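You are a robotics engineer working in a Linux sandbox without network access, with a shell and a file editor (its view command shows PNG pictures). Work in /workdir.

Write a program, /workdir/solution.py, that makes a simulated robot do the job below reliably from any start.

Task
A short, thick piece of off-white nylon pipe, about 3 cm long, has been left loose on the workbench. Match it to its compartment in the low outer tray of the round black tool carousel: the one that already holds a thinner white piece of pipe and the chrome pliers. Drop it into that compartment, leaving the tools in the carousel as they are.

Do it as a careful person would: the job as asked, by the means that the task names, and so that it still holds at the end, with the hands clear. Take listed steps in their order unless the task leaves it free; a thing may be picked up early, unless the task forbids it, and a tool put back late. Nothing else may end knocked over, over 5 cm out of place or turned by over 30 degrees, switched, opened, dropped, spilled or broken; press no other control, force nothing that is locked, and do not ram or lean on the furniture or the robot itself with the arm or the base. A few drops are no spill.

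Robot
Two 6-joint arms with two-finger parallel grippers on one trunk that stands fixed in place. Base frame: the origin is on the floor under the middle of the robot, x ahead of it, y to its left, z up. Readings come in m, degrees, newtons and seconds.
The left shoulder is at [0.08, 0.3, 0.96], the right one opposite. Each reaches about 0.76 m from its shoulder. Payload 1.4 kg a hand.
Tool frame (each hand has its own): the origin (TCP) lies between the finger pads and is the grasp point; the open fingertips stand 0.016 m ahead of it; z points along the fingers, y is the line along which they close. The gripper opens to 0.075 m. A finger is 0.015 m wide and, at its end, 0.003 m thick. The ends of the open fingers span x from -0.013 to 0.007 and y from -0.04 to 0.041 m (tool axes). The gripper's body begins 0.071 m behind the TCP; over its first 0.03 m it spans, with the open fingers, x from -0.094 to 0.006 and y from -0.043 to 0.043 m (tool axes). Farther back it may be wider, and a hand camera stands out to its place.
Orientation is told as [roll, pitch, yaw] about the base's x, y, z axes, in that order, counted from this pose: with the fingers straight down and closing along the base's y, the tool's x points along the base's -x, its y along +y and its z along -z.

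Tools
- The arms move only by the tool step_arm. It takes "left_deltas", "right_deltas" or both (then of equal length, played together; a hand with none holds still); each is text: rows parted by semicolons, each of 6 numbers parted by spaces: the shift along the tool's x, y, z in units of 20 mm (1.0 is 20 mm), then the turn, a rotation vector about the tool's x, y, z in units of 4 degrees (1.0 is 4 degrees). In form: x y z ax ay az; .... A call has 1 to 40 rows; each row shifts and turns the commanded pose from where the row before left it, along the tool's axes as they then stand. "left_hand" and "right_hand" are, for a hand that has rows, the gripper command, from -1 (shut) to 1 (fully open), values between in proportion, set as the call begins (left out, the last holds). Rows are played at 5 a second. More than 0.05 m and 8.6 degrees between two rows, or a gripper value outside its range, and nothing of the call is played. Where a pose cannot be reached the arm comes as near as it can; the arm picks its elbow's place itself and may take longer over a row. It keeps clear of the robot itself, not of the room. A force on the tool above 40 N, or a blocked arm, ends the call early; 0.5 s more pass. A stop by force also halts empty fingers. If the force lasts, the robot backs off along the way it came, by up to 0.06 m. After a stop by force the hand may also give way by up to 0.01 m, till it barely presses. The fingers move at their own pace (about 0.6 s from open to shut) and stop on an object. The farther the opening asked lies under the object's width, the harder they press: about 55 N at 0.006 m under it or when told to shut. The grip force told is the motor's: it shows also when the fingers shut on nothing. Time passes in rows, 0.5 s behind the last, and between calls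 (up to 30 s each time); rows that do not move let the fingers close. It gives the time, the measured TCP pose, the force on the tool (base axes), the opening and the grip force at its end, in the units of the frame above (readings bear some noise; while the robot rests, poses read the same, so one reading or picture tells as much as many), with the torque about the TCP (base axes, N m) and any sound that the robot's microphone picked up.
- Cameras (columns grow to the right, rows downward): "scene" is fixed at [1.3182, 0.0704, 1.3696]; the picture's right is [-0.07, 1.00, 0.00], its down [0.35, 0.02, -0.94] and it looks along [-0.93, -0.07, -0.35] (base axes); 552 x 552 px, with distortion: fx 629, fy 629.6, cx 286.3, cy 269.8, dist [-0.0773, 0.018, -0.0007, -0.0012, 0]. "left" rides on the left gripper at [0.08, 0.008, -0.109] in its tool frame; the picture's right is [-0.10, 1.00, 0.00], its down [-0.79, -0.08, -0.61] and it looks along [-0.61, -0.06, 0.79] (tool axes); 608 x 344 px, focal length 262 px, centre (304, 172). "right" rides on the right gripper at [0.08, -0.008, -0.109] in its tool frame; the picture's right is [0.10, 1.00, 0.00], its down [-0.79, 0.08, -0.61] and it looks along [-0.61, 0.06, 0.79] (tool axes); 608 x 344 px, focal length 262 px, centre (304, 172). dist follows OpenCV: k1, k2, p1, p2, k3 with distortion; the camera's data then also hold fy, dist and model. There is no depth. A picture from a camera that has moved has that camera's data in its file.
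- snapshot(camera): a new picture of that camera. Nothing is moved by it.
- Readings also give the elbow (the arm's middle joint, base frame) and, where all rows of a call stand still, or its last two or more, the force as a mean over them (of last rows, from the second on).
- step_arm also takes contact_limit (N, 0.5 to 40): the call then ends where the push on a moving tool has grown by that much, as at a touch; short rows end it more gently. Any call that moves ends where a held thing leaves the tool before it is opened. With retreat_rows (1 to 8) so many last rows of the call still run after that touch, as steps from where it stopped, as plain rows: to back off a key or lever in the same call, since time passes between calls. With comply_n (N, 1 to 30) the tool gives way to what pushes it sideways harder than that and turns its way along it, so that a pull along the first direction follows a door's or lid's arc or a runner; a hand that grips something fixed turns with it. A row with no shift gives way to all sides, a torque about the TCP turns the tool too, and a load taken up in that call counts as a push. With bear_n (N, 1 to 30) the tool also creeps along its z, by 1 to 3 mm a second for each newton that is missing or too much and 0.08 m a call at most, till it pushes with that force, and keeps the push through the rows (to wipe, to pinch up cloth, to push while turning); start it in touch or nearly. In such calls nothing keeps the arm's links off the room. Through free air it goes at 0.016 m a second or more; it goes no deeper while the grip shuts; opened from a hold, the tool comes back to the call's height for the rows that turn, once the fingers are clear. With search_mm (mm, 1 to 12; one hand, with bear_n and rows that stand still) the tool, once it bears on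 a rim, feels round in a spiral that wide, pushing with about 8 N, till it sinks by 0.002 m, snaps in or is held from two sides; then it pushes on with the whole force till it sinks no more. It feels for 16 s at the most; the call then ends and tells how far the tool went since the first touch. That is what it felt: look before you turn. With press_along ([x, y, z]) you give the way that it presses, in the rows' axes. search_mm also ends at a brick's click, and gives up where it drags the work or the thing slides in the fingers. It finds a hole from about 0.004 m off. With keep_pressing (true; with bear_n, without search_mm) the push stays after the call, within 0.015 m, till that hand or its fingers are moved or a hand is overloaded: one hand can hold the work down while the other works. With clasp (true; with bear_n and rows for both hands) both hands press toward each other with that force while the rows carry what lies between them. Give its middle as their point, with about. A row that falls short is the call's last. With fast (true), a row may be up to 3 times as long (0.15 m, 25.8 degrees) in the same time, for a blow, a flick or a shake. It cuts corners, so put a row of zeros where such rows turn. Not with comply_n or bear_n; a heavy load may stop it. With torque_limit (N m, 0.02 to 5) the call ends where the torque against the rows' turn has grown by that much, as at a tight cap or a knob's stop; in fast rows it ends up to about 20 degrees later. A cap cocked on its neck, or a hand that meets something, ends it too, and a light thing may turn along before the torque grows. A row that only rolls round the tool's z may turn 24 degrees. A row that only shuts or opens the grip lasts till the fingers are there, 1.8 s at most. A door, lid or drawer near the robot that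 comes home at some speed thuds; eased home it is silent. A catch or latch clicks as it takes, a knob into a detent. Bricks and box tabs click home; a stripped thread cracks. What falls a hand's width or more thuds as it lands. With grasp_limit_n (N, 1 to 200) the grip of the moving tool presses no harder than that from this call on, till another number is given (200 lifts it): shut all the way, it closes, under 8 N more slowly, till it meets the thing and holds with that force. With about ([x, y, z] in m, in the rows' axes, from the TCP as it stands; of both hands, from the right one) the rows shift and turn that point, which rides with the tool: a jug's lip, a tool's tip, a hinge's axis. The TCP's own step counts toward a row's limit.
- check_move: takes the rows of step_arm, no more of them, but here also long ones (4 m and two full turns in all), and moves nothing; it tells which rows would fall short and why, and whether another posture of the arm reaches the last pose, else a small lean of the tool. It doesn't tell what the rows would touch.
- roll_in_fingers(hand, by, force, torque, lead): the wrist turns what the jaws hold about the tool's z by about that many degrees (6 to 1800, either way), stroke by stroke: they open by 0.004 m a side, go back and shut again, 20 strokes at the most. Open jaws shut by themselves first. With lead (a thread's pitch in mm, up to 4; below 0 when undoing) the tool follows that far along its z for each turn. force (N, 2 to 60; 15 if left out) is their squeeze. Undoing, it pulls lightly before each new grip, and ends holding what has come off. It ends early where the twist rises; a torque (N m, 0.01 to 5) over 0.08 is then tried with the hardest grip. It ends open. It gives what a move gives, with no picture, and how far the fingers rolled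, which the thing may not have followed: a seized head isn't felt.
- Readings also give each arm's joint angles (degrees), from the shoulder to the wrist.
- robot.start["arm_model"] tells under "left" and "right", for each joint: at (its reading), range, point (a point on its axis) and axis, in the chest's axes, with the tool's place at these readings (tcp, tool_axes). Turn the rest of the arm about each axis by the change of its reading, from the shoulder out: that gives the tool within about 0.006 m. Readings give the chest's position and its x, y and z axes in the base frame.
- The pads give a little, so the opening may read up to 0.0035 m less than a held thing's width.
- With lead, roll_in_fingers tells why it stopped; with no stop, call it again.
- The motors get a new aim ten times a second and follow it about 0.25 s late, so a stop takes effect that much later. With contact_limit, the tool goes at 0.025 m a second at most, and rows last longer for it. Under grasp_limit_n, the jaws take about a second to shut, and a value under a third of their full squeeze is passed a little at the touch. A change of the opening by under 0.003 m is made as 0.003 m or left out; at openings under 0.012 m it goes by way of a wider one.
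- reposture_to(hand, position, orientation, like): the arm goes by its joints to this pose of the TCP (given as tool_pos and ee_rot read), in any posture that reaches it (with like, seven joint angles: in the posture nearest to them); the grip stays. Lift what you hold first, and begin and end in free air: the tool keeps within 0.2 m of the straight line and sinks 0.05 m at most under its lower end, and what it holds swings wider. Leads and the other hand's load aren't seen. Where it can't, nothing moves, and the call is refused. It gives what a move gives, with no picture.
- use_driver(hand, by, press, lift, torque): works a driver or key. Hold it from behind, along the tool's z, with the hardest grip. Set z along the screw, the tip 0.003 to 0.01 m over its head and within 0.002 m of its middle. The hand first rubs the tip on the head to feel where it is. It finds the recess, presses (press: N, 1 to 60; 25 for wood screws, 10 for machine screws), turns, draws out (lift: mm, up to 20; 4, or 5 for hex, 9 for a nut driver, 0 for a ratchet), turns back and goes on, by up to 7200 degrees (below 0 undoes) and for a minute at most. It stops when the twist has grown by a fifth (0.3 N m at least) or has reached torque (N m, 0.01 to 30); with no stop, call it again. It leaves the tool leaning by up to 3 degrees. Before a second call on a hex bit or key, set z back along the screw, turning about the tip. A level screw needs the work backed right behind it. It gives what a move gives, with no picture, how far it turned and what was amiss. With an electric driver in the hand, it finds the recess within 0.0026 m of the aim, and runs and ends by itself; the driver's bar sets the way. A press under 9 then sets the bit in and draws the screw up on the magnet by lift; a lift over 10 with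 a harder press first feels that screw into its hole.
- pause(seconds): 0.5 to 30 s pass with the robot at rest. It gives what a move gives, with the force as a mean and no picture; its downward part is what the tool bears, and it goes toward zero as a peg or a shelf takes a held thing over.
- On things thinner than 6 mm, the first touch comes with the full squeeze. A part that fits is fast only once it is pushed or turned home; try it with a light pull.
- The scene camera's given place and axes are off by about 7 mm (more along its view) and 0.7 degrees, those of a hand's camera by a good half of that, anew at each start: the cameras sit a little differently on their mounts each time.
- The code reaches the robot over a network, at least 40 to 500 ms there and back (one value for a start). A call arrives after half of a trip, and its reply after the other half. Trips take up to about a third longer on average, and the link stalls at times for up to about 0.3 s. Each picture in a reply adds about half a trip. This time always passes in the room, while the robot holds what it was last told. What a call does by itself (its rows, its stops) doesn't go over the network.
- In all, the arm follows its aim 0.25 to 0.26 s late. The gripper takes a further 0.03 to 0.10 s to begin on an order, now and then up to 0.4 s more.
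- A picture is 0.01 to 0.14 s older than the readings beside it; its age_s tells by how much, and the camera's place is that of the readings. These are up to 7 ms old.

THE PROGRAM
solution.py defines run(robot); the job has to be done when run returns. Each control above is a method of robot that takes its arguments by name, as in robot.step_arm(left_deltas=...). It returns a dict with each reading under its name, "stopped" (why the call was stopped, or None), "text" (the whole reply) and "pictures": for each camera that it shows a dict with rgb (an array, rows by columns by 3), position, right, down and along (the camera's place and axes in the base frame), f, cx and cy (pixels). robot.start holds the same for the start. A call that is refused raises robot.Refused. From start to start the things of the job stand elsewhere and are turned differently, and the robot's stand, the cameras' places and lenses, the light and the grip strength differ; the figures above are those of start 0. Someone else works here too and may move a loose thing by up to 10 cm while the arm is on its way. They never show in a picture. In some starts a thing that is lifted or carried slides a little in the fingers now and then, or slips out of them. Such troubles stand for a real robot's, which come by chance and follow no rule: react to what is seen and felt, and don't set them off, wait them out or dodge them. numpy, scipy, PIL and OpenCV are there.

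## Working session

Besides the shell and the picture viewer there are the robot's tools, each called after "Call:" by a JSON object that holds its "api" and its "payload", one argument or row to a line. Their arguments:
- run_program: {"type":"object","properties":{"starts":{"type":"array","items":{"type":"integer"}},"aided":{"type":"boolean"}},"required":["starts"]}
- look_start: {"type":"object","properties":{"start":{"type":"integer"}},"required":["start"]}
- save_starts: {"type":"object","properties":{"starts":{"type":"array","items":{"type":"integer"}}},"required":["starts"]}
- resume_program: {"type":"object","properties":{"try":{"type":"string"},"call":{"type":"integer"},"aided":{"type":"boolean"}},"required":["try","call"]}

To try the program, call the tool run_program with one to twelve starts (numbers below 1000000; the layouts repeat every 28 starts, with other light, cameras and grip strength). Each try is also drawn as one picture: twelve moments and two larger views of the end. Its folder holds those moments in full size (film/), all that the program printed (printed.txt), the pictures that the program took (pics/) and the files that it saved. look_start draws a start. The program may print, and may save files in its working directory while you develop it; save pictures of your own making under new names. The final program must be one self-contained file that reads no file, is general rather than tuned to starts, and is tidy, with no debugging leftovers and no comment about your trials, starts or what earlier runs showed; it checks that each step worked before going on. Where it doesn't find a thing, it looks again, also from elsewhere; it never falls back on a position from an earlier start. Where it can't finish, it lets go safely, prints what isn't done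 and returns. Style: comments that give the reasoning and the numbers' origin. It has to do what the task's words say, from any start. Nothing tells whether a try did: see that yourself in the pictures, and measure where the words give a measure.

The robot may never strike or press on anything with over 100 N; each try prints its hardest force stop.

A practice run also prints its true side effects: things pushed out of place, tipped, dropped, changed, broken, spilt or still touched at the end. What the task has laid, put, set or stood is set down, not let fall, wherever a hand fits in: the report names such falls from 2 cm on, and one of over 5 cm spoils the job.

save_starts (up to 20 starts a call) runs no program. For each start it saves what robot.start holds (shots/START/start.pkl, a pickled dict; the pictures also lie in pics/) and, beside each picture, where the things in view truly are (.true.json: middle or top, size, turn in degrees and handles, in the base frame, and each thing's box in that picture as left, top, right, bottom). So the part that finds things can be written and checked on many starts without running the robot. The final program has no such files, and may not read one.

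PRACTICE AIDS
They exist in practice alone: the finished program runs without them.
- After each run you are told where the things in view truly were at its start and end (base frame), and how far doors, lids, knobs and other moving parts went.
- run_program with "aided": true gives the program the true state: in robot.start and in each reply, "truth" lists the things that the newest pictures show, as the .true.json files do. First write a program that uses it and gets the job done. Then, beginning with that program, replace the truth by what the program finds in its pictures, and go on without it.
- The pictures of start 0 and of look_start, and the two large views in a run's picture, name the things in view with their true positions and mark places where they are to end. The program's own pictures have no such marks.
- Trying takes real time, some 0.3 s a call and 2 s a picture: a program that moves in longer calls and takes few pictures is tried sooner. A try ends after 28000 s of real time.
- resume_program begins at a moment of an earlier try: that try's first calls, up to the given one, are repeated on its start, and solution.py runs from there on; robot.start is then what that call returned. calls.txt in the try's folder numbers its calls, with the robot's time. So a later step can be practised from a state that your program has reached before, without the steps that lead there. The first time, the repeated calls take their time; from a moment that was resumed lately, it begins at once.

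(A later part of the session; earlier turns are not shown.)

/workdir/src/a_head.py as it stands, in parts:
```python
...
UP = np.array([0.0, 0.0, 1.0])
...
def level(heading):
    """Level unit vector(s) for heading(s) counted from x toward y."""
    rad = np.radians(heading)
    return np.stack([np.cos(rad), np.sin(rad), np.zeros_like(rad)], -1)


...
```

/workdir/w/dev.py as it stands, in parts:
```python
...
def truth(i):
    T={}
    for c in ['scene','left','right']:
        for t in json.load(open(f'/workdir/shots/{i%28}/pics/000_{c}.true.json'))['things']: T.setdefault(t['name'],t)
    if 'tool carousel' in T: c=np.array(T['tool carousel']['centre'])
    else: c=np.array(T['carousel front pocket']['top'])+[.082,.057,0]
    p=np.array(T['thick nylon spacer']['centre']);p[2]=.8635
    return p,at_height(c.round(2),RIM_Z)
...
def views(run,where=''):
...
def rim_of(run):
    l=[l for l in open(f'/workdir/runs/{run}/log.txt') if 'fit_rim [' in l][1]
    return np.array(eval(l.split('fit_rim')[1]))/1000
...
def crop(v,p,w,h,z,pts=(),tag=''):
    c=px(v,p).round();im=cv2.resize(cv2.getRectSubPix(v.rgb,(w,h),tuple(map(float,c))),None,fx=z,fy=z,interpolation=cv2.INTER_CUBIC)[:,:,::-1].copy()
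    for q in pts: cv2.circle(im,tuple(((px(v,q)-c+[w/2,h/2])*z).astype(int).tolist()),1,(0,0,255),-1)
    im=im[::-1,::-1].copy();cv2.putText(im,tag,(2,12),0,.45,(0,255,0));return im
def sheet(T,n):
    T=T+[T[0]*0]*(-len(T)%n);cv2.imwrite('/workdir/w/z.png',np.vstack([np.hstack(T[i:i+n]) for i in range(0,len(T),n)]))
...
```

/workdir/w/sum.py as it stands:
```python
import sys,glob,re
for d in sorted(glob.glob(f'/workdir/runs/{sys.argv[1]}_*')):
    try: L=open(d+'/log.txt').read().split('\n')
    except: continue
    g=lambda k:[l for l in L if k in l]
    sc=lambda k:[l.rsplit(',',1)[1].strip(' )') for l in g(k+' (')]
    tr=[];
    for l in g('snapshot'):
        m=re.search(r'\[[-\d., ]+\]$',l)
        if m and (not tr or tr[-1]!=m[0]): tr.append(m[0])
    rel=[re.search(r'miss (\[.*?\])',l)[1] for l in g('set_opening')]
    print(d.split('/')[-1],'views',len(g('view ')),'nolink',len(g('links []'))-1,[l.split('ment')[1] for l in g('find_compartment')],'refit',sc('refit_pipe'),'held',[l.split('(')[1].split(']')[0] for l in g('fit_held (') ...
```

Call:
{"api": "run_program", "payload": {
  "starts": [14,19,20,21,22,27,1,2],
  "aided": true
}}

```text
start 14: the program ran to its end; ended at 96 s after 43 calls; force stops 0; side effects: none; picture: runs/008_start14/film.png
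truly, at the start (base frame, m): thick nylon spacer middle [0.609, 0.18, 0.863], turned -52.0 degrees; carousel front pocket top [0.668, -0.107, 0.863], turned -145.0 degrees; vice jaw middle [0.43, -0.62, 0.92], slid to 0.0 (shut 0.0, open 0.08); thin nylon spacer middle [0.643, -0.084, 0.875], turned -90.0 degrees; deck hatch plate middle [0.75, -0.36, 0.853], turned -90.0 degrees; tray power lead middle [0.762, 0.305, 0.921], turned to 0.0 degrees (shut 0.0, open -25.0); chrome flat-nose pliers middle [0.663, -0.056, 0.939], turned -87.0 degrees; steel probe middle [0.685, -0.074, 0.947], turned 117.0 degrees; flat-nose pliers handle middle [0.671, -0.056, 0.937], turned to -0.0 degrees (shut 0.0, open 28.0); flat precision screwdriver middle [0.747, -0.126, 0.96], turned 115.0 degrees; round file middle [0.702, -0.055, 0.993], turned 115.0 degrees; wedge gauge middle [0.669, -0.003, 0.882], turned -65.0 degrees; rudder servo wheel middle [0.808, 0.343, 0.954], turned to 0.0 degrees (shut 0.0, open 45.0); steel parts dish middle [0.75, -0.53, 0.871], turned -90.0 degrees; tool carousel middle [0.75, -0.05, 0.894], turned to 0.0 degrees (shut 0.0, open 360.0); flux brush middle [0.728, 0.034, 0.969], turned 115.0 degrees
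truly, at the end (base frame, m): thick nylon spacer middle [0.678, -0.106, 0.879], turned -63.0 degrees; carousel front pocket top [0.668, -0.107, 0.863], turned -145.0 degrees; vice screw bar middle [0.355, -0.62, 0.896], turned to 0.0 degrees (shut 0.0, open 200.0); vice jaw middle [0.43, -0.62, 0.92], slid to 0.0 (shut 0.0, open 0.08); tray power lead middle [0.762, 0.305, 0.921], turned to 0.0 degrees (shut 0.0, open -25.0)
truly, parts that move: vice jaw slides from 0 (shut) to 80 (open) mm: 0 at the start, 0 to 0 on the way, 0 at the end; tray power lead turns from 0 (shut) to -25 (open) degrees: 0 at the start, 0 to 0 on the way, 0 at the end; flat-nose pliers handle turns from 0 (shut) to 28 (open) degrees: -0 at the start, -0 to -0 on the way, -0 at the end; rudder servo wheel turns from 0 (shut) to 45 (open) degrees: 0 at the start, 0 to 0 on the way, 0 at the end; tool carousel turns from 0 (shut) to 360 (open) degrees: 0 at the start, 0 to 0 on the way, -0 at the end; plane servo wheel turns from 0 (shut) to 45 (open) degrees: -0 at the start, -0 to -0 on the way, -0 at the end; vice screw bar turns from 0 (shut) to 200 (open) degrees: 0 at the start, 0 to 0 on the way, 0 at the end
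Done: the thick pipe is in the compartment with the thin pipe and the pliers.

start 19: the program ran to its end; ended at 133 s after 53 calls; force stops 0; side effects: none; picture: runs/008_start19/film.png
truly, at the start (base frame, m): thick nylon spacer middle [0.554, 0.182, 0.863], turned 14.0 degrees; carousel front pocket top [0.568, -0.107, 0.863], turned -145.0 degrees; deck hatch plate middle [0.65, -0.36, 0.853], turned -90.0 degrees; thin nylon spacer middle [0.543, -0.084, 0.875], turned -90.0 degrees; steel probe middle [0.585, -0.074, 0.947], turned 117.0 degrees; chrome flat-nose pliers middle [0.563, -0.056, 0.939], turned -87.0 degrees; flat-nose pliers handle middle [0.571, -0.056, 0.937], turned to -0.0 degrees (shut 0.0, open 28.0); flat precision screwdriver middle [0.647, -0.126, 0.96], turned 115.0 degrees; notched glue spreader middle [0.617, 0.066, 0.899], turned -163.0 degrees; round file middle [0.602, -0.055, 0.993], turned 115.0 degrees; steel parts dish middle [0.65, -0.53, 0.871], turned -90.0 degrees; wedge gauge middle [0.569, -0.003, 0.882], turned -65.0 degrees; small steel hex key middle [0.709, 0.167, 0.866], turned -54.0 degrees; mini tube cutter middle [0.642, 0.042, 0.875], turned -65.0 degrees; medium steel hex key middle [0.713, 0.166, 0.867], turned -54.0 degrees; brass nut middle [0.684, -0.518, 0.866], turned -67.0 degrees
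truly, at the end (base frame, m): thick nylon spacer middle [0.572, -0.111, 0.876], turned -12.0 degrees; carousel front pocket top [0.568, -0.107, 0.863], turned -145.0 degrees; vice jaw middle [0.33, -0.62, 0.92], slid to 0.0 (shut 0.0, open 0.08); vice screw bar middle [0.255, -0.62, 0.896], turned to 0.0 degrees (shut 0.0, open 200.0); deck hatch plate middle [0.65, -0.36, 0.853], turned -90.0 degrees; steel parts dish middle [0.65, -0.53, 0.871], turned -90.0 degrees; thin nylon spacer middle [0.543, -0.084, 0.875], turned -90.0 degrees; steel probe middle [0.585, -0.074, 0.947], turned 117.0 degrees; chrome flat-nose pliers middle [0.563, -0.056, 0.939], turned -87.0 degrees; flat-nose pliers handle middle [0.571, -0.056, 0.937], turned to -0.0 degrees (shut 0.0, open 28.0); flat precision screwdriver middle [0.647, -0.126, 0.96], turned 115.0 degrees; round file middle [0.602, -0.055, 0.993], turned 115.0 degrees; submarine drive tray middle [0.743, 0.412, 0.912], turned -90.0 degrees; notched glue spreader middle [0.617, 0.066, 0.899], turned -163.0 degrees
truly, parts that move: flat-nose pliers handle turns from 0 (shut) to 28 (open) degrees: -0 at the start, -0 to -0 on the way, -0 at the end; tray power lead turns from 0 (shut) to -25 (open) degrees: 0 at the start, 0 to 0 on the way, 0 at the end; tool carousel turns from 0 (shut) to 360 (open) degrees: 0 at the start, 0 to 0 on the way, 0 at the end; rudder servo wheel turns from 0 (shut) to 45 (open) degrees: 0 at the start, 0 to 0 on the way, 0 at the end; plane servo wheel turns from 0 (shut) to 45 (open) degrees: -0 at the start, -0 to -0 on the way, -0 at the end; rudder push rod slides from 0 (shut) to 7 (open) mm: -0 at the start, -0 to -0 on the way, -0 at the end; vice jaw slides from 0 (shut) to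 80 (open) mm: 0 at the start, 0 to 0 on the way, 0 at the end; vice screw bar turns from 0 (shut) to 200 (open) degrees: 0 at the start, 0 to 0 on the way, 0 at the end
Done: the thick pipe is in the compartment with the thin pipe and the pliers.

start 20: the program ran to its end; ended at 147 s after 60 calls; force stops 0; side effects: none; picture: runs/008_start20/film.png
truly, at the start (base frame, m): thick nylon spacer middle [0.604, 0.19, 0.863], turned -128.0 degrees; carousel front pocket top [0.618, -0.057, 0.863], turned -145.0 degrees; vice screw bar middle [0.305, -0.57, 0.896], turned to 0.0 degrees (shut 0.0, open 200.0); deck hatch plate middle [0.7, -0.31, 0.853], turned -90.0 degrees; notched glue spreader middle [0.667, 0.116, 0.899], turned -163.0 degrees; wedge gauge middle [0.619, 0.047, 0.882], turned -65.0 degrees; steel parts dish middle [0.7, -0.48, 0.871], turned -90.0 degrees; mini tube cutter middle [0.692, 0.092, 0.875], turned -65.0 degrees; flux brush middle [0.678, 0.084, 0.969], turned 115.0 degrees; steel probe middle [0.635, -0.024, 0.947], turned 117.0 degrees; chrome flat-nose pliers middle [0.613, -0.006, 0.939], turned -87.0 degrees; flat-nose pliers handle middle [0.621, -0.006, 0.937], turned to -0.0 degrees (shut 0.0, open 28.0); wooden dowel middle [0.685, 0.075, 0.962], turned 114.0 degrees; small steel hex key middle [0.759, 0.217, 0.866], turned -54.0 degrees; flat precision screwdriver middle [0.697, -0.076, 0.96], turned 115.0 degrees; medium steel hex key middle [0.763, 0.216, 0.867], turned -54.0 degrees
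truly, at the end (base frame, m): thick nylon spacer middle [0.624, -0.059, 0.876], turned -155.0 degrees; carousel front pocket top [0.618, -0.057, 0.863], turned -145.0 degrees; vice jaw middle [0.38, -0.57, 0.92], slid to 0.0 (shut 0.0, open 0.08); vice screw bar middle [0.305, -0.57, 0.896], turned to 0.0 degrees (shut 0.0, open 200.0); deck hatch plate middle [0.7, -0.31, 0.853], turned -90.0 degrees; steel parts dish middle [0.7, -0.48, 0.871], turned -90.0 degrees; notched glue spreader middle [0.667, 0.116, 0.899], turned -163.0 degrees
truly, parts that move: vice screw bar turns from 0 (shut) to 200 (open) degrees: 0 at the start, 0 to 0 on the way, 0 at the end; flat-nose pliers handle turns from 0 (shut) to 28 (open) degrees: -0 at the start, -0 to -0 on the way, -0 at the end; tray power lead turns from 0 (shut) to -25 (open) degrees: 0 at the start, 0 to 0 on the way, 0 at the end; tool carousel turns from 0 (shut) to 360 (open) degrees: 0 at the start, 0 to 0 on the way, 0 at the end; rudder servo wheel turns from 0 (shut) to 45 (open) degrees: 0 at the start, 0 to 0 on the way, 0 at the end; vice jaw slides from 0 (shut) to 80 (open) mm: 0 at the start, 0 to 0 on the way, 0 at the end
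Trying again: the pipe is no longer under the hand.
Done: the thick pipe is in the compartment with the thin pipe and the pliers.

start 21: the program ran to its end; ended at 163 s after 75 calls; force stops 0; side effects: none; picture: runs/008_start21/film.png
truly, at the start (base frame, m): thick nylon spacer middle [0.559, 0.145, 0.863], turned -141.0 degrees; carousel front pocket top [0.568, -0.057, 0.863], turned -145.0 degrees; deck hatch plate middle [0.65, -0.31, 0.853], turned -90.0 degrees; tray power lead middle [0.662, 0.355, 0.921], turned to 0.0 degrees (shut 0.0, open -25.0); notched glue spreader middle [0.617, 0.116, 0.899], turned -163.0 degrees; wedge gauge middle [0.569, 0.047, 0.882], turned -65.0 degrees; vice screw bar middle [0.255, -0.57, 0.896], turned to 0.0 degrees (shut 0.0, open 200.0); thin nylon spacer middle [0.543, -0.034, 0.875], turned -90.0 degrees; steel parts dish middle [0.65, -0.48, 0.871], turned -90.0 degrees; mini tube cutter middle [0.642, 0.092, 0.875], turned -65.0 degrees; flux brush middle [0.628, 0.084, 0.969], turned 115.0 degrees; small steel hex key middle [0.709, 0.217, 0.866], turned -54.0 degrees; wooden dowel middle [0.635, 0.075, 0.962], turned 114.0 degrees; medium steel hex key middle [0.713, 0.216, 0.867], turned -54.0 degrees; steel probe middle [0.585, -0.024, 0.947], turned 117.0 degrees; hex key holder middle [0.728, 0.211, 0.857], turned -54.0 degrees
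truly, at the end (base frame, m): thick nylon spacer middle [0.572, -0.063, 0.876], turned -163.0 degrees; carousel front pocket top [0.568, -0.057, 0.863], turned -145.0 degrees; vice jaw middle [0.33, -0.57, 0.92], slid to 0.0 (shut 0.0, open 0.08); vice screw bar middle [0.255, -0.57, 0.896], turned to 0.0 degrees (shut 0.0, open 200.0); tray power lead middle [0.662, 0.355, 0.921], turned to 0.0 degrees (shut 0.0, open -25.0); deck hatch plate middle [0.65, -0.31, 0.853], turned -90.0 degrees; steel parts dish middle [0.65, -0.48, 0.871], turned -90.0 degrees; notched glue spreader middle [0.617, 0.116, 0.899], turned -163.0 degrees; flux brush middle [0.628, 0.084, 0.969], turned 115.0 degrees; thin nylon spacer middle [0.543, -0.034, 0.875], turned -90.0 degrees; wedge gauge middle [0.569, 0.047, 0.882], turned -65.0 degrees; wooden dowel middle [0.635, 0.075, 0.962], turned 114.0 degrees; steel probe middle [0.585, -0.024, 0.947], turned 117.0 degrees; submarine drive tray middle [0.743, 0.462, 0.912], turned -90.0 degrees; chrome flat-nose pliers middle [0.563, -0.006, 0.939], turned -87.0 degrees; mini tube cutter middle [0.642, 0.092, 0.875], turned -65.0 degrees
truly, parts that move: tray power lead turns from 0 (shut) to -25 (open) degrees: 0 at the start, 0 to 0 on the way, 0 at the end; vice screw bar turns from 0 (shut) to 200 (open) degrees: 0 at the start, 0 to 0 on the way, 0 at the end; flat-nose pliers handle turns from 0 (shut) to 28 (open) degrees: -0 at the start, -0 to -0 on the way, -0 at the end; tool carousel turns from 0 (shut) to 360 (open) degrees: 0 at the start, 0 to 0 on the way, 0 at the end; rudder servo wheel turns from 0 (shut) to 45 (open) degrees: 0 at the start, 0 to 0 on the way, 0 at the end; plane servo wheel turns from 0 (shut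) to 45 (open) degrees: -0 at the start, -0 to -0 on the way, -0 at the end; vice jaw slides from 0 (shut) to 80 (open) mm: 0 at the start, 0 to 0 on the way, 0 at the end
Trying again: the pipe is no longer under the hand.
Trying again: the left hand does not get to its place.
Done: the thick pipe is in the compartment with the thin pipe and the pliers.

start 22: the program ran to its end; ended at 115 s after 51 calls; force stops 0; side effects: none; picture: runs/008_start22/film.png
truly, at the start (base frame, m): thick nylon spacer middle [0.536, 0.185, 0.863], turned 91.0 degrees; carousel front pocket top [0.568, -0.057, 0.863], turned -145.0 degrees; deck hatch plate middle [0.65, -0.31, 0.853], turned -90.0 degrees; notched glue spreader middle [0.617, 0.116, 0.899], turned -163.0 degrees; wedge gauge middle [0.569, 0.047, 0.882], turned -65.0 degrees; thin nylon spacer middle [0.543, -0.034, 0.875], turned -90.0 degrees; steel parts dish middle [0.65, -0.48, 0.871], turned -90.0 degrees; mini tube cutter middle [0.642, 0.092, 0.875], turned -65.0 degrees; flux brush middle [0.628, 0.084, 0.969], turned 115.0 degrees; small steel hex key middle [0.709, 0.217, 0.866], turned -54.0 degrees; wooden dowel middle [0.635, 0.075, 0.962], turned 114.0 degrees; steel probe middle [0.585, -0.024, 0.947], turned 117.0 degrees; medium steel hex key middle [0.713, 0.216, 0.867], turned -54.0 degrees; chrome flat-nose pliers middle [0.563, -0.006, 0.939], turned -87.0 degrees; flat precision screwdriver middle [0.647, -0.076, 0.96], turned 115.0 degrees; hex key holder middle [0.728, 0.211, 0.857], turned -54.0 degrees
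truly, at the end (base frame, m): thick nylon spacer middle [0.572, -0.062, 0.876], turned 63.0 degrees; carousel front pocket top [0.568, -0.057, 0.863], turned -145.0 degrees; vice jaw middle [0.33, -0.57, 0.92], slid to 0.0 (shut 0.0, open 0.08); deck hatch plate middle [0.65, -0.31, 0.853], turned -90.0 degrees; steel parts dish middle [0.65, -0.48, 0.871], turned -90.0 degrees; notched glue spreader middle [0.617, 0.116, 0.899], turned -163.0 degrees; flux brush middle [0.628, 0.084, 0.969], turned 115.0 degrees; wedge gauge middle [0.569, 0.047, 0.882], turned -65.0 degrees; thin nylon spacer middle [0.543, -0.034, 0.875], turned -90.0 degrees; wooden dowel middle [0.635, 0.075, 0.962], turned 114.0 degrees; submarine drive tray middle [0.743, 0.462, 0.912], turned -90.0 degrees; steel probe middle [0.585, -0.024, 0.947], turned 117.0 degrees; mini tube cutter middle [0.642, 0.092, 0.875], turned -65.0 degrees
truly, parts that move: flat-nose pliers handle turns from 0 (shut) to 28 (open) degrees: -0 at the start, -0 to -0 on the way, -0 at the end; tray power lead turns from 0 (shut) to -25 (open) degrees: 0 at the start, 0 to 0 on the way, 0 at the end; tool carousel turns from 0 (shut) to 360 (open) degrees: 0 at the start, 0 to 0 on the way, -0 at the end; rudder servo wheel turns from 0 (shut) to 45 (open) degrees: 0 at the start, 0 to 0 on the way, 0 at the end; plane servo wheel turns from 0 (shut) to 45 (open) degrees: -0 at the start, -0 to -0 on the way, -0 at the end; vice jaw slides from 0 (shut) to 80 (open) mm: 0 at the start, 0 to 0 on the way, 0 at the end
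Done: the thick pipe is in the compartment with the thin pipe and the pliers.

start 27: the program ran to its end; ended at 178 s after 89 calls; force stops 0; side effects: none; picture: runs/008_start27/film.png
truly, at the start (base frame, m): thick nylon spacer middle [0.656, 0.073, 0.863], turned -138.0 degrees; carousel front pocket top [0.668, -0.107, 0.863], turned -145.0 degrees; deck hatch plate middle [0.75, -0.36, 0.853], turned -90.0 degrees; chrome flat-nose pliers middle [0.663, -0.056, 0.939], turned -87.0 degrees; tray power lead middle [0.762, 0.305, 0.921], turned to 0.0 degrees (shut 0.0, open -25.0); steel probe middle [0.685, -0.074, 0.947], turned 117.0 degrees; flat precision screwdriver middle [0.747, -0.126, 0.96], turned 115.0 degrees; notched glue spreader middle [0.717, 0.066, 0.899], turned -163.0 degrees; round file middle [0.702, -0.055, 0.993], turned 115.0 degrees; steel parts dish middle [0.75, -0.53, 0.871], turned -90.0 degrees; mini tube cutter middle [0.742, 0.042, 0.875], turned -65.0 degrees; tool carousel middle [0.75, -0.05, 0.894], turned to 0.0 degrees (shut 0.0, open 360.0); flux brush middle [0.728, 0.034, 0.969], turned 115.0 degrees; thin hex key middle [0.822, 0.223, 0.851], turned -90.0 degrees; small steel hex key middle [0.809, 0.167, 0.866], turned -54.0 degrees; wooden dowel middle [0.735, 0.025, 0.962], turned 114.0 degrees
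truly, at the end (base frame, m): thick nylon spacer middle [0.671, -0.112, 0.876], turned -149.0 degrees; carousel front pocket top [0.668, -0.107, 0.863], turned -145.0 degrees; vice screw bar middle [0.355, -0.62, 0.896], turned to 0.0 degrees (shut 0.0, open 200.0); vice jaw middle [0.43, -0.62, 0.92], slid to 0.0 (shut 0.0, open 0.08)
truly, parts that move: tray power lead turns from 0 (shut) to -25 (open) degrees: 0 at the start, 0 to 0 on the way, 0 at the end; tool carousel turns from 0 (shut) to 360 (open) degrees: 0 at the start, 0 to 0 on the way, 0 at the end; flat-nose pliers handle turns from 0 (shut) to 28 (open) degrees: -0 at the start, -0 to -0 on the way, -0 at the end; vice jaw slides from 0 (shut) to 80 (open) mm: 0 at the start, 0 to 0 on the way, 0 at the end; vice screw bar turns from 0 (shut) to 200 (open) degrees: 0 at the start, 0 to 0 on the way, 0 at the end
Trying again: the pipe is no longer under the hand.
Trying again: the left hand does not get to its place.
Done: the thick pipe is in the compartment with the thin pipe and the pliers.

start 1: the program ran to its end; ended at 81 s after 36 calls; force stops 0; side effects: none; picture: runs/008_start1/film.png
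truly, at the start (base frame, m): thick nylon spacer middle [0.422, 0.197, 0.863], turned 178.0 degrees; carousel front pocket top [0.568, -0.107, 0.863], turned -145.0 degrees; thin nylon spacer middle [0.543, -0.084, 0.875], turned -90.0 degrees; tray power lead middle [0.662, 0.305, 0.921], turned to 0.0 degrees (shut 0.0, open -25.0); chrome flat-nose pliers middle [0.563, -0.056, 0.939], turned -87.0 degrees; flat-nose pliers handle middle [0.571, -0.056, 0.937], turned to -0.0 degrees (shut 0.0, open 28.0); rudder servo wheel middle [0.708, 0.343, 0.954], turned to 0.0 degrees (shut 0.0, open 45.0); round file middle [0.602, -0.055, 0.993], turned 115.0 degrees; vice jaw middle [0.33, -0.62, 0.92], slid to 0.0 (shut 0.0, open 0.08); thin hex key middle [0.722, 0.223, 0.851], turned -90.0 degrees; steel parts dish middle [0.65, -0.53, 0.871], turned -90.0 degrees; wedge gauge middle [0.569, -0.003, 0.882], turned -65.0 degrees; plane servo wheel middle [0.732, 0.357, 0.953], turned to -0.0 degrees (shut 0.0, open 45.0); small steel hex key middle [0.709, 0.167, 0.866], turned -54.0 degrees; vice screw bar middle [0.255, -0.62, 0.896], turned to 0.0 degrees (shut 0.0, open 200.0); tool carousel middle [0.65, -0.05, 0.894], turned to 0.0 degrees (shut 0.0, open 360.0)
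truly, at the end (base frame, m): thick nylon spacer middle [0.573, -0.111, 0.876], turned 161.0 degrees; carousel front pocket top [0.568, -0.107, 0.863], turned -145.0 degrees; vice jaw middle [0.33, -0.62, 0.92], slid to 0.0 (shut 0.0, open 0.08); vice screw bar middle [0.255, -0.62, 0.896], turned to 0.0 degrees (shut 0.0, open 200.0); tray power lead middle [0.662, 0.305, 0.921], turned to 0.0 degrees (shut 0.0, open -25.0); deck hatch plate middle [0.65, -0.36, 0.853], turned -90.0 degrees; steel parts dish middle [0.65, -0.53, 0.871], turned -90.0 degrees; rudder servo wheel middle [0.708, 0.343, 0.954], turned to 0.0 degrees (shut 0.0, open 45.0); thin nylon spacer middle [0.543, -0.084, 0.875], turned -90.0 degrees; steel probe middle [0.585, -0.074, 0.947], turned 117.0 degrees; chrome flat-nose pliers middle [0.563, -0.056, 0.939], turned -87.0 degrees; plane servo wheel middle [0.732, 0.357, 0.953], turned to -0.0 degrees (shut 0.0, open 45.0); flat-nose pliers handle middle [0.571, -0.056, 0.937], turned to -0.0 degrees (shut 0.0, open 28.0); round file middle [0.602, -0.055, 0.993], turned 115.0 degrees; rudder push rod middle [0.746, 0.484, 0.959], slid to -0.0 (shut 0.0, open 0.007); submarine drive tray middle [0.743, 0.412, 0.912], turned -90.0 degrees
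truly, parts that move: tray power lead turns from 0 (shut) to -25 (open) degrees: 0 at the start, 0 to 0 on the way, 0 at the end; flat-nose pliers handle turns from 0 (shut) to 28 (open) degrees: -0 at the start, -0 to -0 on the way, -0 at the end; rudder servo wheel turns from 0 (shut) to 45 (open) degrees: 0 at the start, 0 to 0 on the way, 0 at the end; vice jaw slides from 0 (shut) to 80 (open) mm: 0 at the start, 0 to 0 on the way, 0 at the end; plane servo wheel turns from 0 (shut) to 45 (open) degrees: -0 at the start, -0 to -0 on the way, -0 at the end; vice screw bar turns from 0 (shut) to 200 (open) degrees: 0 at the start, 0 to 0 on the way, 0 at the end; tool carousel turns from 0 (shut) to 360 (open) degrees: 0 at the start, 0 to 0 on the way, 0 at the end; charge current dial turns from 0 (shut) to 50 (open) degrees: -0 at the start, -0 to -0 on the way, -0 at the end
Done: the thick pipe is in the compartment with the thin pipe and the pliers.

start 2: the program ran to its end; ended at 90 s after 35 calls; force stops 0; side effects: none; picture: runs/008_start2/film.png
truly, at the start (base frame, m): thick nylon spacer middle [0.45, 0.076, 0.863], turned -32.0 degrees; carousel front pocket top [0.618, -0.157, 0.863], turned -145.0 degrees; thin nylon spacer middle [0.593, -0.134, 0.875], turned -90.0 degrees; chrome flat-nose pliers middle [0.613, -0.106, 0.939], turned -87.0 degrees; flat-nose pliers handle middle [0.621, -0.106, 0.937], turned to -0.0 degrees (shut 0.0, open 28.0); steel probe middle [0.635, -0.124, 0.947], turned 117.0 degrees; tray power lead middle [0.712, 0.255, 0.921], turned to 0.0 degrees (shut 0.0, open -25.0); deck hatch plate middle [0.7, -0.41, 0.853], turned -90.0 degrees; flat precision screwdriver middle [0.697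, -0.176, 0.96], turned 115.0 degrees; round file middle [0.652, -0.105, 0.993], turned 115.0 degrees; wedge gauge middle [0.619, -0.053, 0.882], turned -65.0 degrees; tool carousel middle [0.7, -0.1, 0.894], turned to 0.0 degrees (shut 0.0, open 360.0); hull end cap middle [0.685, 0.55, 0.858], turned -90.0 degrees; cross precision screwdriver middle [0.755, -0.153, 0.96], turned 116.0 degrees; notched glue spreader middle [0.667, 0.016, 0.899], turned -163.0 degrees; detail brush middle [0.682, -0.054, 0.997], turned 115.0 degrees
truly, at the end (base frame, m): thick nylon spacer middle [0.621, -0.162, 0.876], turned -37.0 degrees; carousel front pocket top [0.618, -0.157, 0.863], turned -145.0 degrees; vice jaw middle [0.38, -0.67, 0.92], slid to 0.0 (shut 0.0, open 0.08); thin nylon spacer middle [0.593, -0.134, 0.875], turned -90.0 degrees; chrome flat-nose pliers middle [0.613, -0.106, 0.939], turned -87.0 degrees; steel probe middle [0.635, -0.124, 0.947], turned 117.0 degrees; flat-nose pliers handle middle [0.621, -0.106, 0.937], turned to -0.0 degrees (shut 0.0, open 28.0); deck hatch plate middle [0.7, -0.41, 0.853], turned -90.0 degrees; tray power lead middle [0.712, 0.255, 0.921], turned to 0.0 degrees (shut 0.0, open -25.0); round file middle [0.652, -0.105, 0.993], turned 115.0 degrees; flat precision screwdriver middle [0.697, -0.176, 0.96], turned 115.0 degrees; hull end cap middle [0.685, 0.55, 0.858], turned -90.0 degrees; rudder servo wheel middle [0.758, 0.293, 0.954], turned to 0.0 degrees (shut 0.0, open 45.0)
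truly, parts that move: flat-nose pliers handle turns from 0 (shut) to 28 (open) degrees: -0 at the start, -0 to -0 on the way, -0 at the end; tray power lead turns from 0 (shut) to -25 (open) degrees: 0 at the start, 0 to 0 on the way, 0 at the end; tool carousel turns from 0 (shut) to 360 (open) degrees: 0 at the start, 0 to 0 on the way, 0 at the end; vice jaw slides from 0 (shut) to 80 (open) mm: 0 at the start, 0 to 0 on the way, 0 at the end; rudder servo wheel turns from 0 (shut) to 45 (open) degrees: 0 at the start, 0 to 0 on the way, 0 at the end
Done: the thick pipe is in the compartment with the thin pipe and the pliers.
```

```bash
cd /workdir; python w/sum.py 008 | sed "s/, / /g; s/'//g"; for s in 21 27; do echo; grep -e ' l pick_up/creep' -e 'l hand_over' -e 'l clear' -e 'l pick_up/set' runs/008_start$s/log.txt | sed 's/, / /g' | cut -c1-125 | head -12; done; echo; grep -e deliver/ -e withdraw runs/008_start14/log.txt | sed 's/, / /g' | cut -c1-135
```

```text
008_start1 views 15 nolink 1 [ [178.5 197.5 183.0]] refit [0.96] held [[6.5 -0.0 15.9] [0.84] tray [1.0] miss [-0.7 0.3 0.5] [-1.1 -0.6 -0.3] | [0.422 0.197 0.863] [0.523 -0.149 0.917] [0.573 -0.111 0.876]
008_start14 views 16 nolink 1 [ [179.0 197.5 183.0]] refit [0.9] held [[8.3 -0.0 17.1] [1.13] tray [1.0] miss [-0.5 0.4 -0.8] [-0.3 -0.7 -1.1] | [0.609 0.18 0.863] [0.532 0.143 0.863] [0.625 -0.147 0.913] [0.678 -0.106 0.879]
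008_start19 views 18 nolink 1 [ [180.0 197.5 183.5]] refit [0.83 0.88] held [[6.8 -0.0 15.9] [1.07] tray [1.0] miss [-1.1 0.3 -1.0] [0.8 0.4 1.4] [0.1 -0.3 -1.3] [-0.0 0.3 -1.4] | [0.554 0.182 0.863] [0.433 -0.044 0.863] [0.525 -0.148 0.908] [0.572 -0.111 0.876]
008_start2 views 15 nolink 0 [ [180.0 197.5 182.0]] refit [0.91] held [[9.6 -0.0 18.0] [1.27] tray [1.0] miss [-0.5 0.7 1.8] [-0.6 0.5 -2.6] | [0.45 0.076 0.863] [0.573 -0.2 0.913] [0.621 -0.162 0.876]
008_start20 views 21 nolink 0 [ [178.5 197.5 183.0]] refit [0.02 0.89 0.93] held [[7.1 -0.0 17.8] [1.22] tray [1.0] miss [-1.3 -0.4 -0.2] [-0.1 2.0 -1.3] [-1.1 -0.7 0.2] [1.4 -0.3 0.9] | [0.604 0.19 0.863] [0.555 0.239 0.863] [0.477 0.001 0.863] [0.572 -0.099 0.912] [0.624 -0.059 0.876]
008_start21 views 22 nolink 3 [ [179.0 197.5 182.5]] refit [0.0 0.79 0.96] held [[7.5 0.0 16.3] [1.17] tray [1.0] miss [-0.8 0.6 0.0] [-3.9 3.1 -10.3] [0.5 -0.5 -1.4] [0.6 -1.7 -0.7] | [0.559 0.145 0.863] [0.624 0.17 0.863] [0.384 0.039 0.863] [0.522 -0.101 0.916] [0.572 -0.063 0.876]
008_start22 views 18 nolink 1 [ [179.0 197.5 183.0]] refit [0.82 0.89] held [[6.0 0.0 15.4] [1.19] tray [1.0] miss [0.0 -0.1 -0.3] [-0.8 0.7 -0.2] [-1.0 1.0 -1.2] [-0.6 -0.2 -1.6] | [0.536 0.185 0.863] [0.429 0.003 0.863] [0.524 -0.102 0.912] [0.572 -0.062 0.876]
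008_start27 views 24 nolink 4 [ [179.0 197.5 182.5]] refit [-0.0 0.89 0.84 0.85] held [[5.5 -0.0 16.9] [1.14] tray [1.0] miss [-2.4 0.5 -10.3] [0.4 -0.7 -1.5] [-1.4 0.4 -0.3] [-0.7 0.4 -0.4] [-1.5 -0.9 -2.0] [-0.2 -0.8 -1.7] | [0.656 0.073 0.863] [0.696 0.104 0.863] [0.627 0.142 0.863] [0.526 -0.047 0.863] [0.623 -0.149 0.912] [0.671 -0.112 0.876]

20 45.1 l clear_hands/withdraw 8 tip [561.4 143.5 917.9] miss [0.7 0.9 -3.4] F [-0.5 0.7 -2.7] w 0.0499  
21 47.0 l clear_hands/withdraw 6 tip [496.4 163.0 960.0] miss [-0.4 0.5 -1.3] F [4.3 -1.1 0.3] w 0.0499  
30 64.6 l pick_up/creep 9 tip [625.0 168.0 864.2] miss [-1.3 0.9 0.2] F [0.1 0.7 1.9] w 0.0499  
31 66.7 l pick_up/set_opening 6 tip [625.5 167.7 864.0] miss [-0.8 0.6 0.0] F [-0.6 -0.6 1.8] w 0.0144  
32 69.0 l pick_up/creep 6 tip [619.9 170.1 874.4] miss [-1.0 0.5 -4.6] F [3.3 -0.4 -1.4] w 0.0144  
33 70.3 l pick_up/creep 3 tip [617.7 170.2 874.2] miss [-3.1 0.6 -4.8] F [0.1 0.3 -2.9] w 0.0144  
34 71.6 l pick_up/creep 3 tip [621.5 170.2 880.9] miss [0.6 0.6 1.9] F [-1.1 -0.2 -2.4] w 0.0144  
35 76.2 l hand_over/set_down/travel 19 tip [431.3 -3.3 878.9] miss [-0.2 0.1 -1.1] F [-2.8 2.4 -1.1] w 0.0144  
36 78.1 l hand_over/set_down/creep 5 tip [434.0 -5.1 869.0] miss [2.5 -1.7 3.9] F [-0.8 1.3 2.2] w 0.0144  
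37 79.4 l hand_over/set_down/creep 3 tip [434.4 -6.1 868.8] miss [3.0 -2.8 3.8] F [0.2 -1.2 3.0] w 0.0144  
38 80.7 l hand_over/set_down/creep 3 tip [435.5 -6.7 869.0] miss [4.1 -3.3 3.9] F [2.4 -2.5 2.9] w 0.0144  
39 82.1 l hand_over/set_down/creep 3 tip [435.4 -6.6 869.0] miss [4.0 -3.2 4.0] F [3.0 -2.3 3.4] w 0.0144  

20 44.7 l clear_hands/withdraw 8 tip [652.2 76.1 914.2] miss [0.2 0.6 -7.1] F [0.9 0.1 -1.5] w 0.05  
21 46.8 l clear_hands/withdraw 7 tip [597.5 121.4 955.5] miss [-3.7 2.3 -5.8] F [6.8 -1.9 1.7] w 0.05  
28 58.1 l pick_up/creep 9 tip [697.6 105.9 868.6] miss [0.8 1.9 4.6] F [-4.0 1.6 -0.5] w 0.05  
29 59.4 l pick_up/creep 3 tip [699.4 103.3 870.5] miss [2.6 -0.6 6.5] F [-1.9 0.6 1.8] w 0.05  
30 60.6 l pick_up/creep 3 tip [695.7 104.3 853.6] miss [-1.1 0.4 -10.4] F [4.1 0.0 0.6] w 0.05  
31 62.0 l pick_up/creep 3 tip [698.2 103.8 865.8] miss [1.4 -0.1 1.8] F [-4.9 0.7 -0.5] w 0.05  
32 63.2 l pick_up/creep 3 tip [697.9 103.4 865.8] miss [1.1 -0.5 1.8] F [1.0 -0.3 0.8] w 0.05  
33 64.4 l pick_up/creep 3 tip [695.2 103.8 859.4] miss [-1.6 -0.2 -4.6] F [6.1 -0.7 0.4] w 0.05  
34 66.6 l pick_up/set_opening 6 tip [694.4 104.4 853.7] miss [-2.4 0.5 -10.3] F [-3.6 0.8 -0.3] w 0.0147  
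35 68.5 l pick_up/creep 6 tip [689.6 108.2 863.1] miss [-0.6 1.2 -5.6] F [6.0 -3.0 -1.1] w 0.0147  
36 69.7 l pick_up/creep 3 tip [685.9 108.8 863.2] miss [-4.2 1.7 -5.5] F [-2.1 -0.1 -2.5] w 0.0147  
37 71.0 l pick_up/creep 3 tip [692.9 106.3 885.5] miss [2.8 -0.8 16.8] F [-4.1 0.5 -0.3] w 0.0147  

31 69.8 r deliver/travel 18 tip [617.5 -156.1 882.3] miss [0.5 -1.3 0.5] F [-0.8 -0.6 2.0] w 0.0146  
32 72.6 r deliver/creep 9 tip [623.8 -148.4 910.3] miss [-1.0 0.2 -4.2] F [-1.6 -0.6 -2.5] w 0.0146  
33 73.8 r deliver/creep 3 tip [625.2 -148.3 914.3] miss [0.4 0.3 -0.2] F [-1.8 -0.1 -1.6] w 0.0146  
35 77.9 r deliver/creep 14 tip [671.4 -113.0 919.0] miss [-1.0 -1.4 2.4] F [-1.3 -1.3 -0.1] w 0.0146  
36 80.7 r deliver/creep 10 tip [672.1 -112.4 884.0] miss [-0.4 -0.9 2.2] F [-0.4 -0.8 1.4] w 0.0146  
37 81.8 r deliver/creep 3 tip [672.1 -112.2 880.9] miss [-0.4 -0.6 -0.8] F [-1.7 -0.1 1.9] w 0.0146  
38 83.8 r deliver/release/set_opening 6 tip [672.1 -112.3 880.6] miss [-0.3 -0.7 -1.1] F [-2.8 -0.8 0.9] w 0.0286  
39 86.7 r clear_hands/withdraw 8 tip [667.9 -114.0 900.1] miss [-1.9 0.2 -5.6] F [1.6 0.3 -2.4] w 0.0286  
40 88.5 r clear_hands/withdraw 6 tip [613.9 -155.7 941.8] miss [-3.1 -0.4 -3.8] F [5.1 2.1 0.6] w 0.0286  
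```

```bash
cd /workdir && cat > w/t7.py <<'E'
exec(open('w/dev.py').read())
T=[]
for s in (20,21,27):
    run=f'008_start{s}';V=views(run,'pick_up');k=[i for i,v in enumerate(V) if v.where=='pick_up'][0]
    for v in V[k-1:k+1]: T.append(crop(v,np.array(V[k-1].truth['centre']),200,100,2,tag=f'{s} {v.n} {v.truth and v.truth["centre"]}'))
run='008_start14';m=rim_of(run)
for v in views(run,'deliver'): T.append(crop(v,m+.11*level(219.)+UP*.005,100,50,4,tag=str(v.truth['centre'])));print(v.truth)
sheet(T,2)
E
python w/t7.py
```

```text
{'name': 'thick nylon spacer', 'centre': [0.625, -0.147, 0.913], 'size': [0.016, 0.016, 0.027], 'yaw': -64.0, 'tilt': 4, 'foot_top_z': [0.899, 0.927]}
{'name': 'thick nylon spacer', 'centre': [0.678, -0.106, 0.879], 'size': [0.016, 0.016, 0.027], 'yaw': -63.0, 'tilt': 32, 'foot_top_z': [0.862, 0.895]}
```

View /workdir/w/z.png

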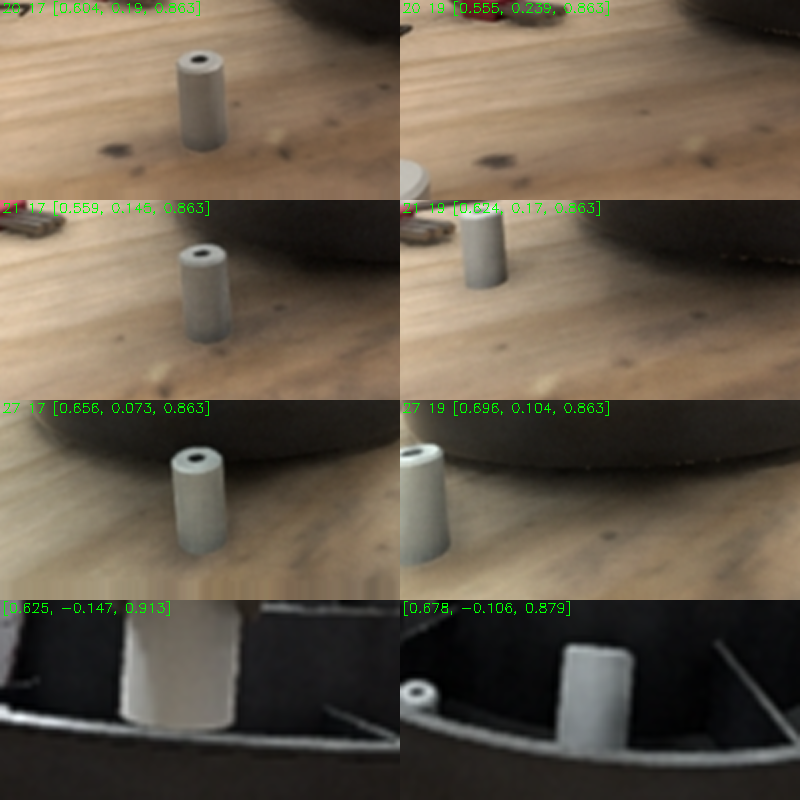

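```bash
cd /workdir && grep -e '^4[0-9] ' runs/008_start21/log.txt | sed 's/, / /g' | cut -c1-135; for s in 21 27; do grep -e 'view ' runs/008_start$s/log.txt | head -9| sed 's/, / /g' | cut -c7-135; done
```

```text
40 83.4 l hand_over/set_down/creep 3 tip [434.4 -6.7 868.9] miss [3.0 -3.3 3.9] F [3.2 -1.9 1.7] w 0.0144  
41 84.7 l hand_over/set_down/creep 3 tip [434.9 -6.1 868.7] miss [3.4 -2.8 3.6] F [3.0 -2.2 4.0] w 0.0144  
42 89.2 l clear_hands/withdraw 11 tip [433.4 -4.7 906.0] miss [0.9 -0.5 -2.6] F [0.3 0.3 -2.7] w 0.0144  
43 91.2 l clear_hands/withdraw 6 tip [380.3 37.2 932.3] miss [-0.2 -0.8 -1.3] F [2.9 -1.6 -0.5] w 0.0144  
44 92.9 l clear_hands/set_down/travel 5 tip [378.0 38.7 879.0] miss [-1.5 0.9 -1.5] F [0.0 0.5 2.3] w 0.0144  
45 94.7 l clear_hands/set_down/creep 5 tip [380.4 37.1 869.2] miss [0.9 -0.8 3.6] F [-0.8 0.9 3.7] w 0.0144  
46 96.0 l clear_hands/set_down/creep 3 tip [381.3 36.2 868.9] miss [1.8 -1.6 3.4] F [-1.4 1.0 5.2] w 0.0144  
47 97.3 l clear_hands/set_down/creep 3 tip [381.4 36.1 868.9] miss [2.0 -1.7 3.3] F [-0.8 -0.1 4.4] w 0.0144  
48 98.6 l clear_hands/set_down/creep 3 tip [381.3 35.6 868.8] miss [1.8 -2.2 3.3] F [-0.6 0.9 5.7] w 0.0144  
49 99.9 l clear_hands/set_down/creep 3 tip [381.9 35.5 868.7] miss [2.4 -2.3 3.1] F [-1.0 0.0 5.8] w 0.0144  
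view scene err [0.0 0.0 0.0] [0.0 0.0 0.0] links [] tips 
view left err [3.4 1.71 2.74] [1.4 -1.1 2.9] links [20] tips 1
view right err [-0.14 -3.22 3.49] [-0.3 -1.7 1.4] links [21] tips 1
view left err [3.15 2.2 2.86] [1.1 2.8 0.4] links [17 20] tips 2
view right err [0.01 -3.18 3.86] [-2.6 -2.4 3.2] links [26 20] tips 2
view left err [3.43 1.29 2.63] [1.1 3.3 -1.2] links [12 17 14 18 10] tips 2
view right err [1.14 -2.81 3.34] [-3.3 -1.5 6.1] links [27 40 34 24 17] tips 2
shot {'camera': 'scene'} locate_carousel/scene_view [0.559 0.145 0.863]
view scene err [0.12 0.01 -0.08] [-0.6 1.4 1.4] links [28 6 9 15 27] tips 
view scene err [0.0 0.0 0.0] [0.0 0.0 0.0] links [] tips 
view left err [0.0 0.0 0.0] [0.0 0.0 0.0] links [] tips 0
view right err [0.0 0.0 0.0] [0.0 0.0 0.0] links [] tips 0
view left err [-1.01 -1.29 -1.53] [2.0 1.4 2.7] links [15 20] tips 1
view right err [-0.28 1.45 0.53] [-0.3 -0.8 1.2] links [25 21 7] tips 1
view left err [-1.44 -1.01 -1.26] [-0.8 0.5 3.6] links [24 40 22 8 10] tips 2
view right err [-0.15 1.39 0.73] [-0.2 -1.8 0.0] links [34 39 33 16 13] tips 2
shot {'camera': 'scene'} locate_carousel/scene_view [0.656 0.073 0.863]
view scene err [0.02 -0.39 0.52] [-0.3 -1.0 2.7] links [38 30 37 20] tips 
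```

```bash
cd /workdir && for s in 21 27 1 14 19 22; do tail -n +4 runs/008_start$s/log.txt | grep -B1 -e 'links \[\]' | sed 's/, / /g' | cut -c1-135; done; cat > w/t7.py <<'E'
exec(open('w/dev.py').read())
V=views('008_start21','pick_up');print([(v.n,v.where,(v.error[3:]*1000).round(1)) for v in V])
sheet([v.rgb[::-1,::-1,::-1].copy() for v in V if v.n in (27,29)]+[(v.rgb*(.4+.6*v.wood[...,None])).astype(np.uint8)[::-1,::-1,::-1].copy() for v in V if v.n in (27,29)],2)
E
python w/t7.py
```

```text
25 snapshot {'camera': 'left'} pick_up/hover_over [0.624 0.17 0.863]
      view left err [2.9 2.0 3.43] [4.7 4.2 -8.1] links [] tips 2
--
27 snapshot {'camera': 'left'} pick_up/hover_over [0.624 0.17 0.863]
      view left err [2.79 2.42 3.51] [4.3 4.9 -9.0] links [] tips 2
--
29 snapshot {'camera': 'left'} pick_up [0.624 0.17 0.863]
      view left err [2.7 2.51 3.57] [4.4 5.4 -9.2] links [] tips 2
23 snapshot {'camera': 'left'} pick_up/search/look_at [0.696 0.104 0.863]
      view left err [-1.36 -0.84 -1.32] [-2.9 0.6 3.7] links [] tips 2
--
25 snapshot {'camera': 'left'} pick_up/hover_over [0.696 0.104 0.863]
      view left err [-1.42 -0.67 -1.27] [-3.2 0.5 3.6] links [] tips 2
[(17, 'pick_up/hover_over', array([ 4.4,  4.6, -8.8])), (19, 'pick_up', array([ 4.6,  5.2, -9.2])), (23, 'pick_up/search/look_at', array([ 3.9,  4. , -4.5])), (25, 'pick_up/hover_over', array([ 4.7,  4.2, -8.1])), (27, 'pick_up/hover_over', array([ 4.3,  4.9, -9. ])), (29, 'pick_up', array([ 4.4,  5.4, -9.2])), (55, 'pick_up/search/look_at', array([ 3.9,  5.9, -3.5])), (58, 'pick_up/hover_over', array([-6.8,  0.9,  7. ])), (60, 'pick_up', array([-7.5,  1.3,  6.9]))]
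```

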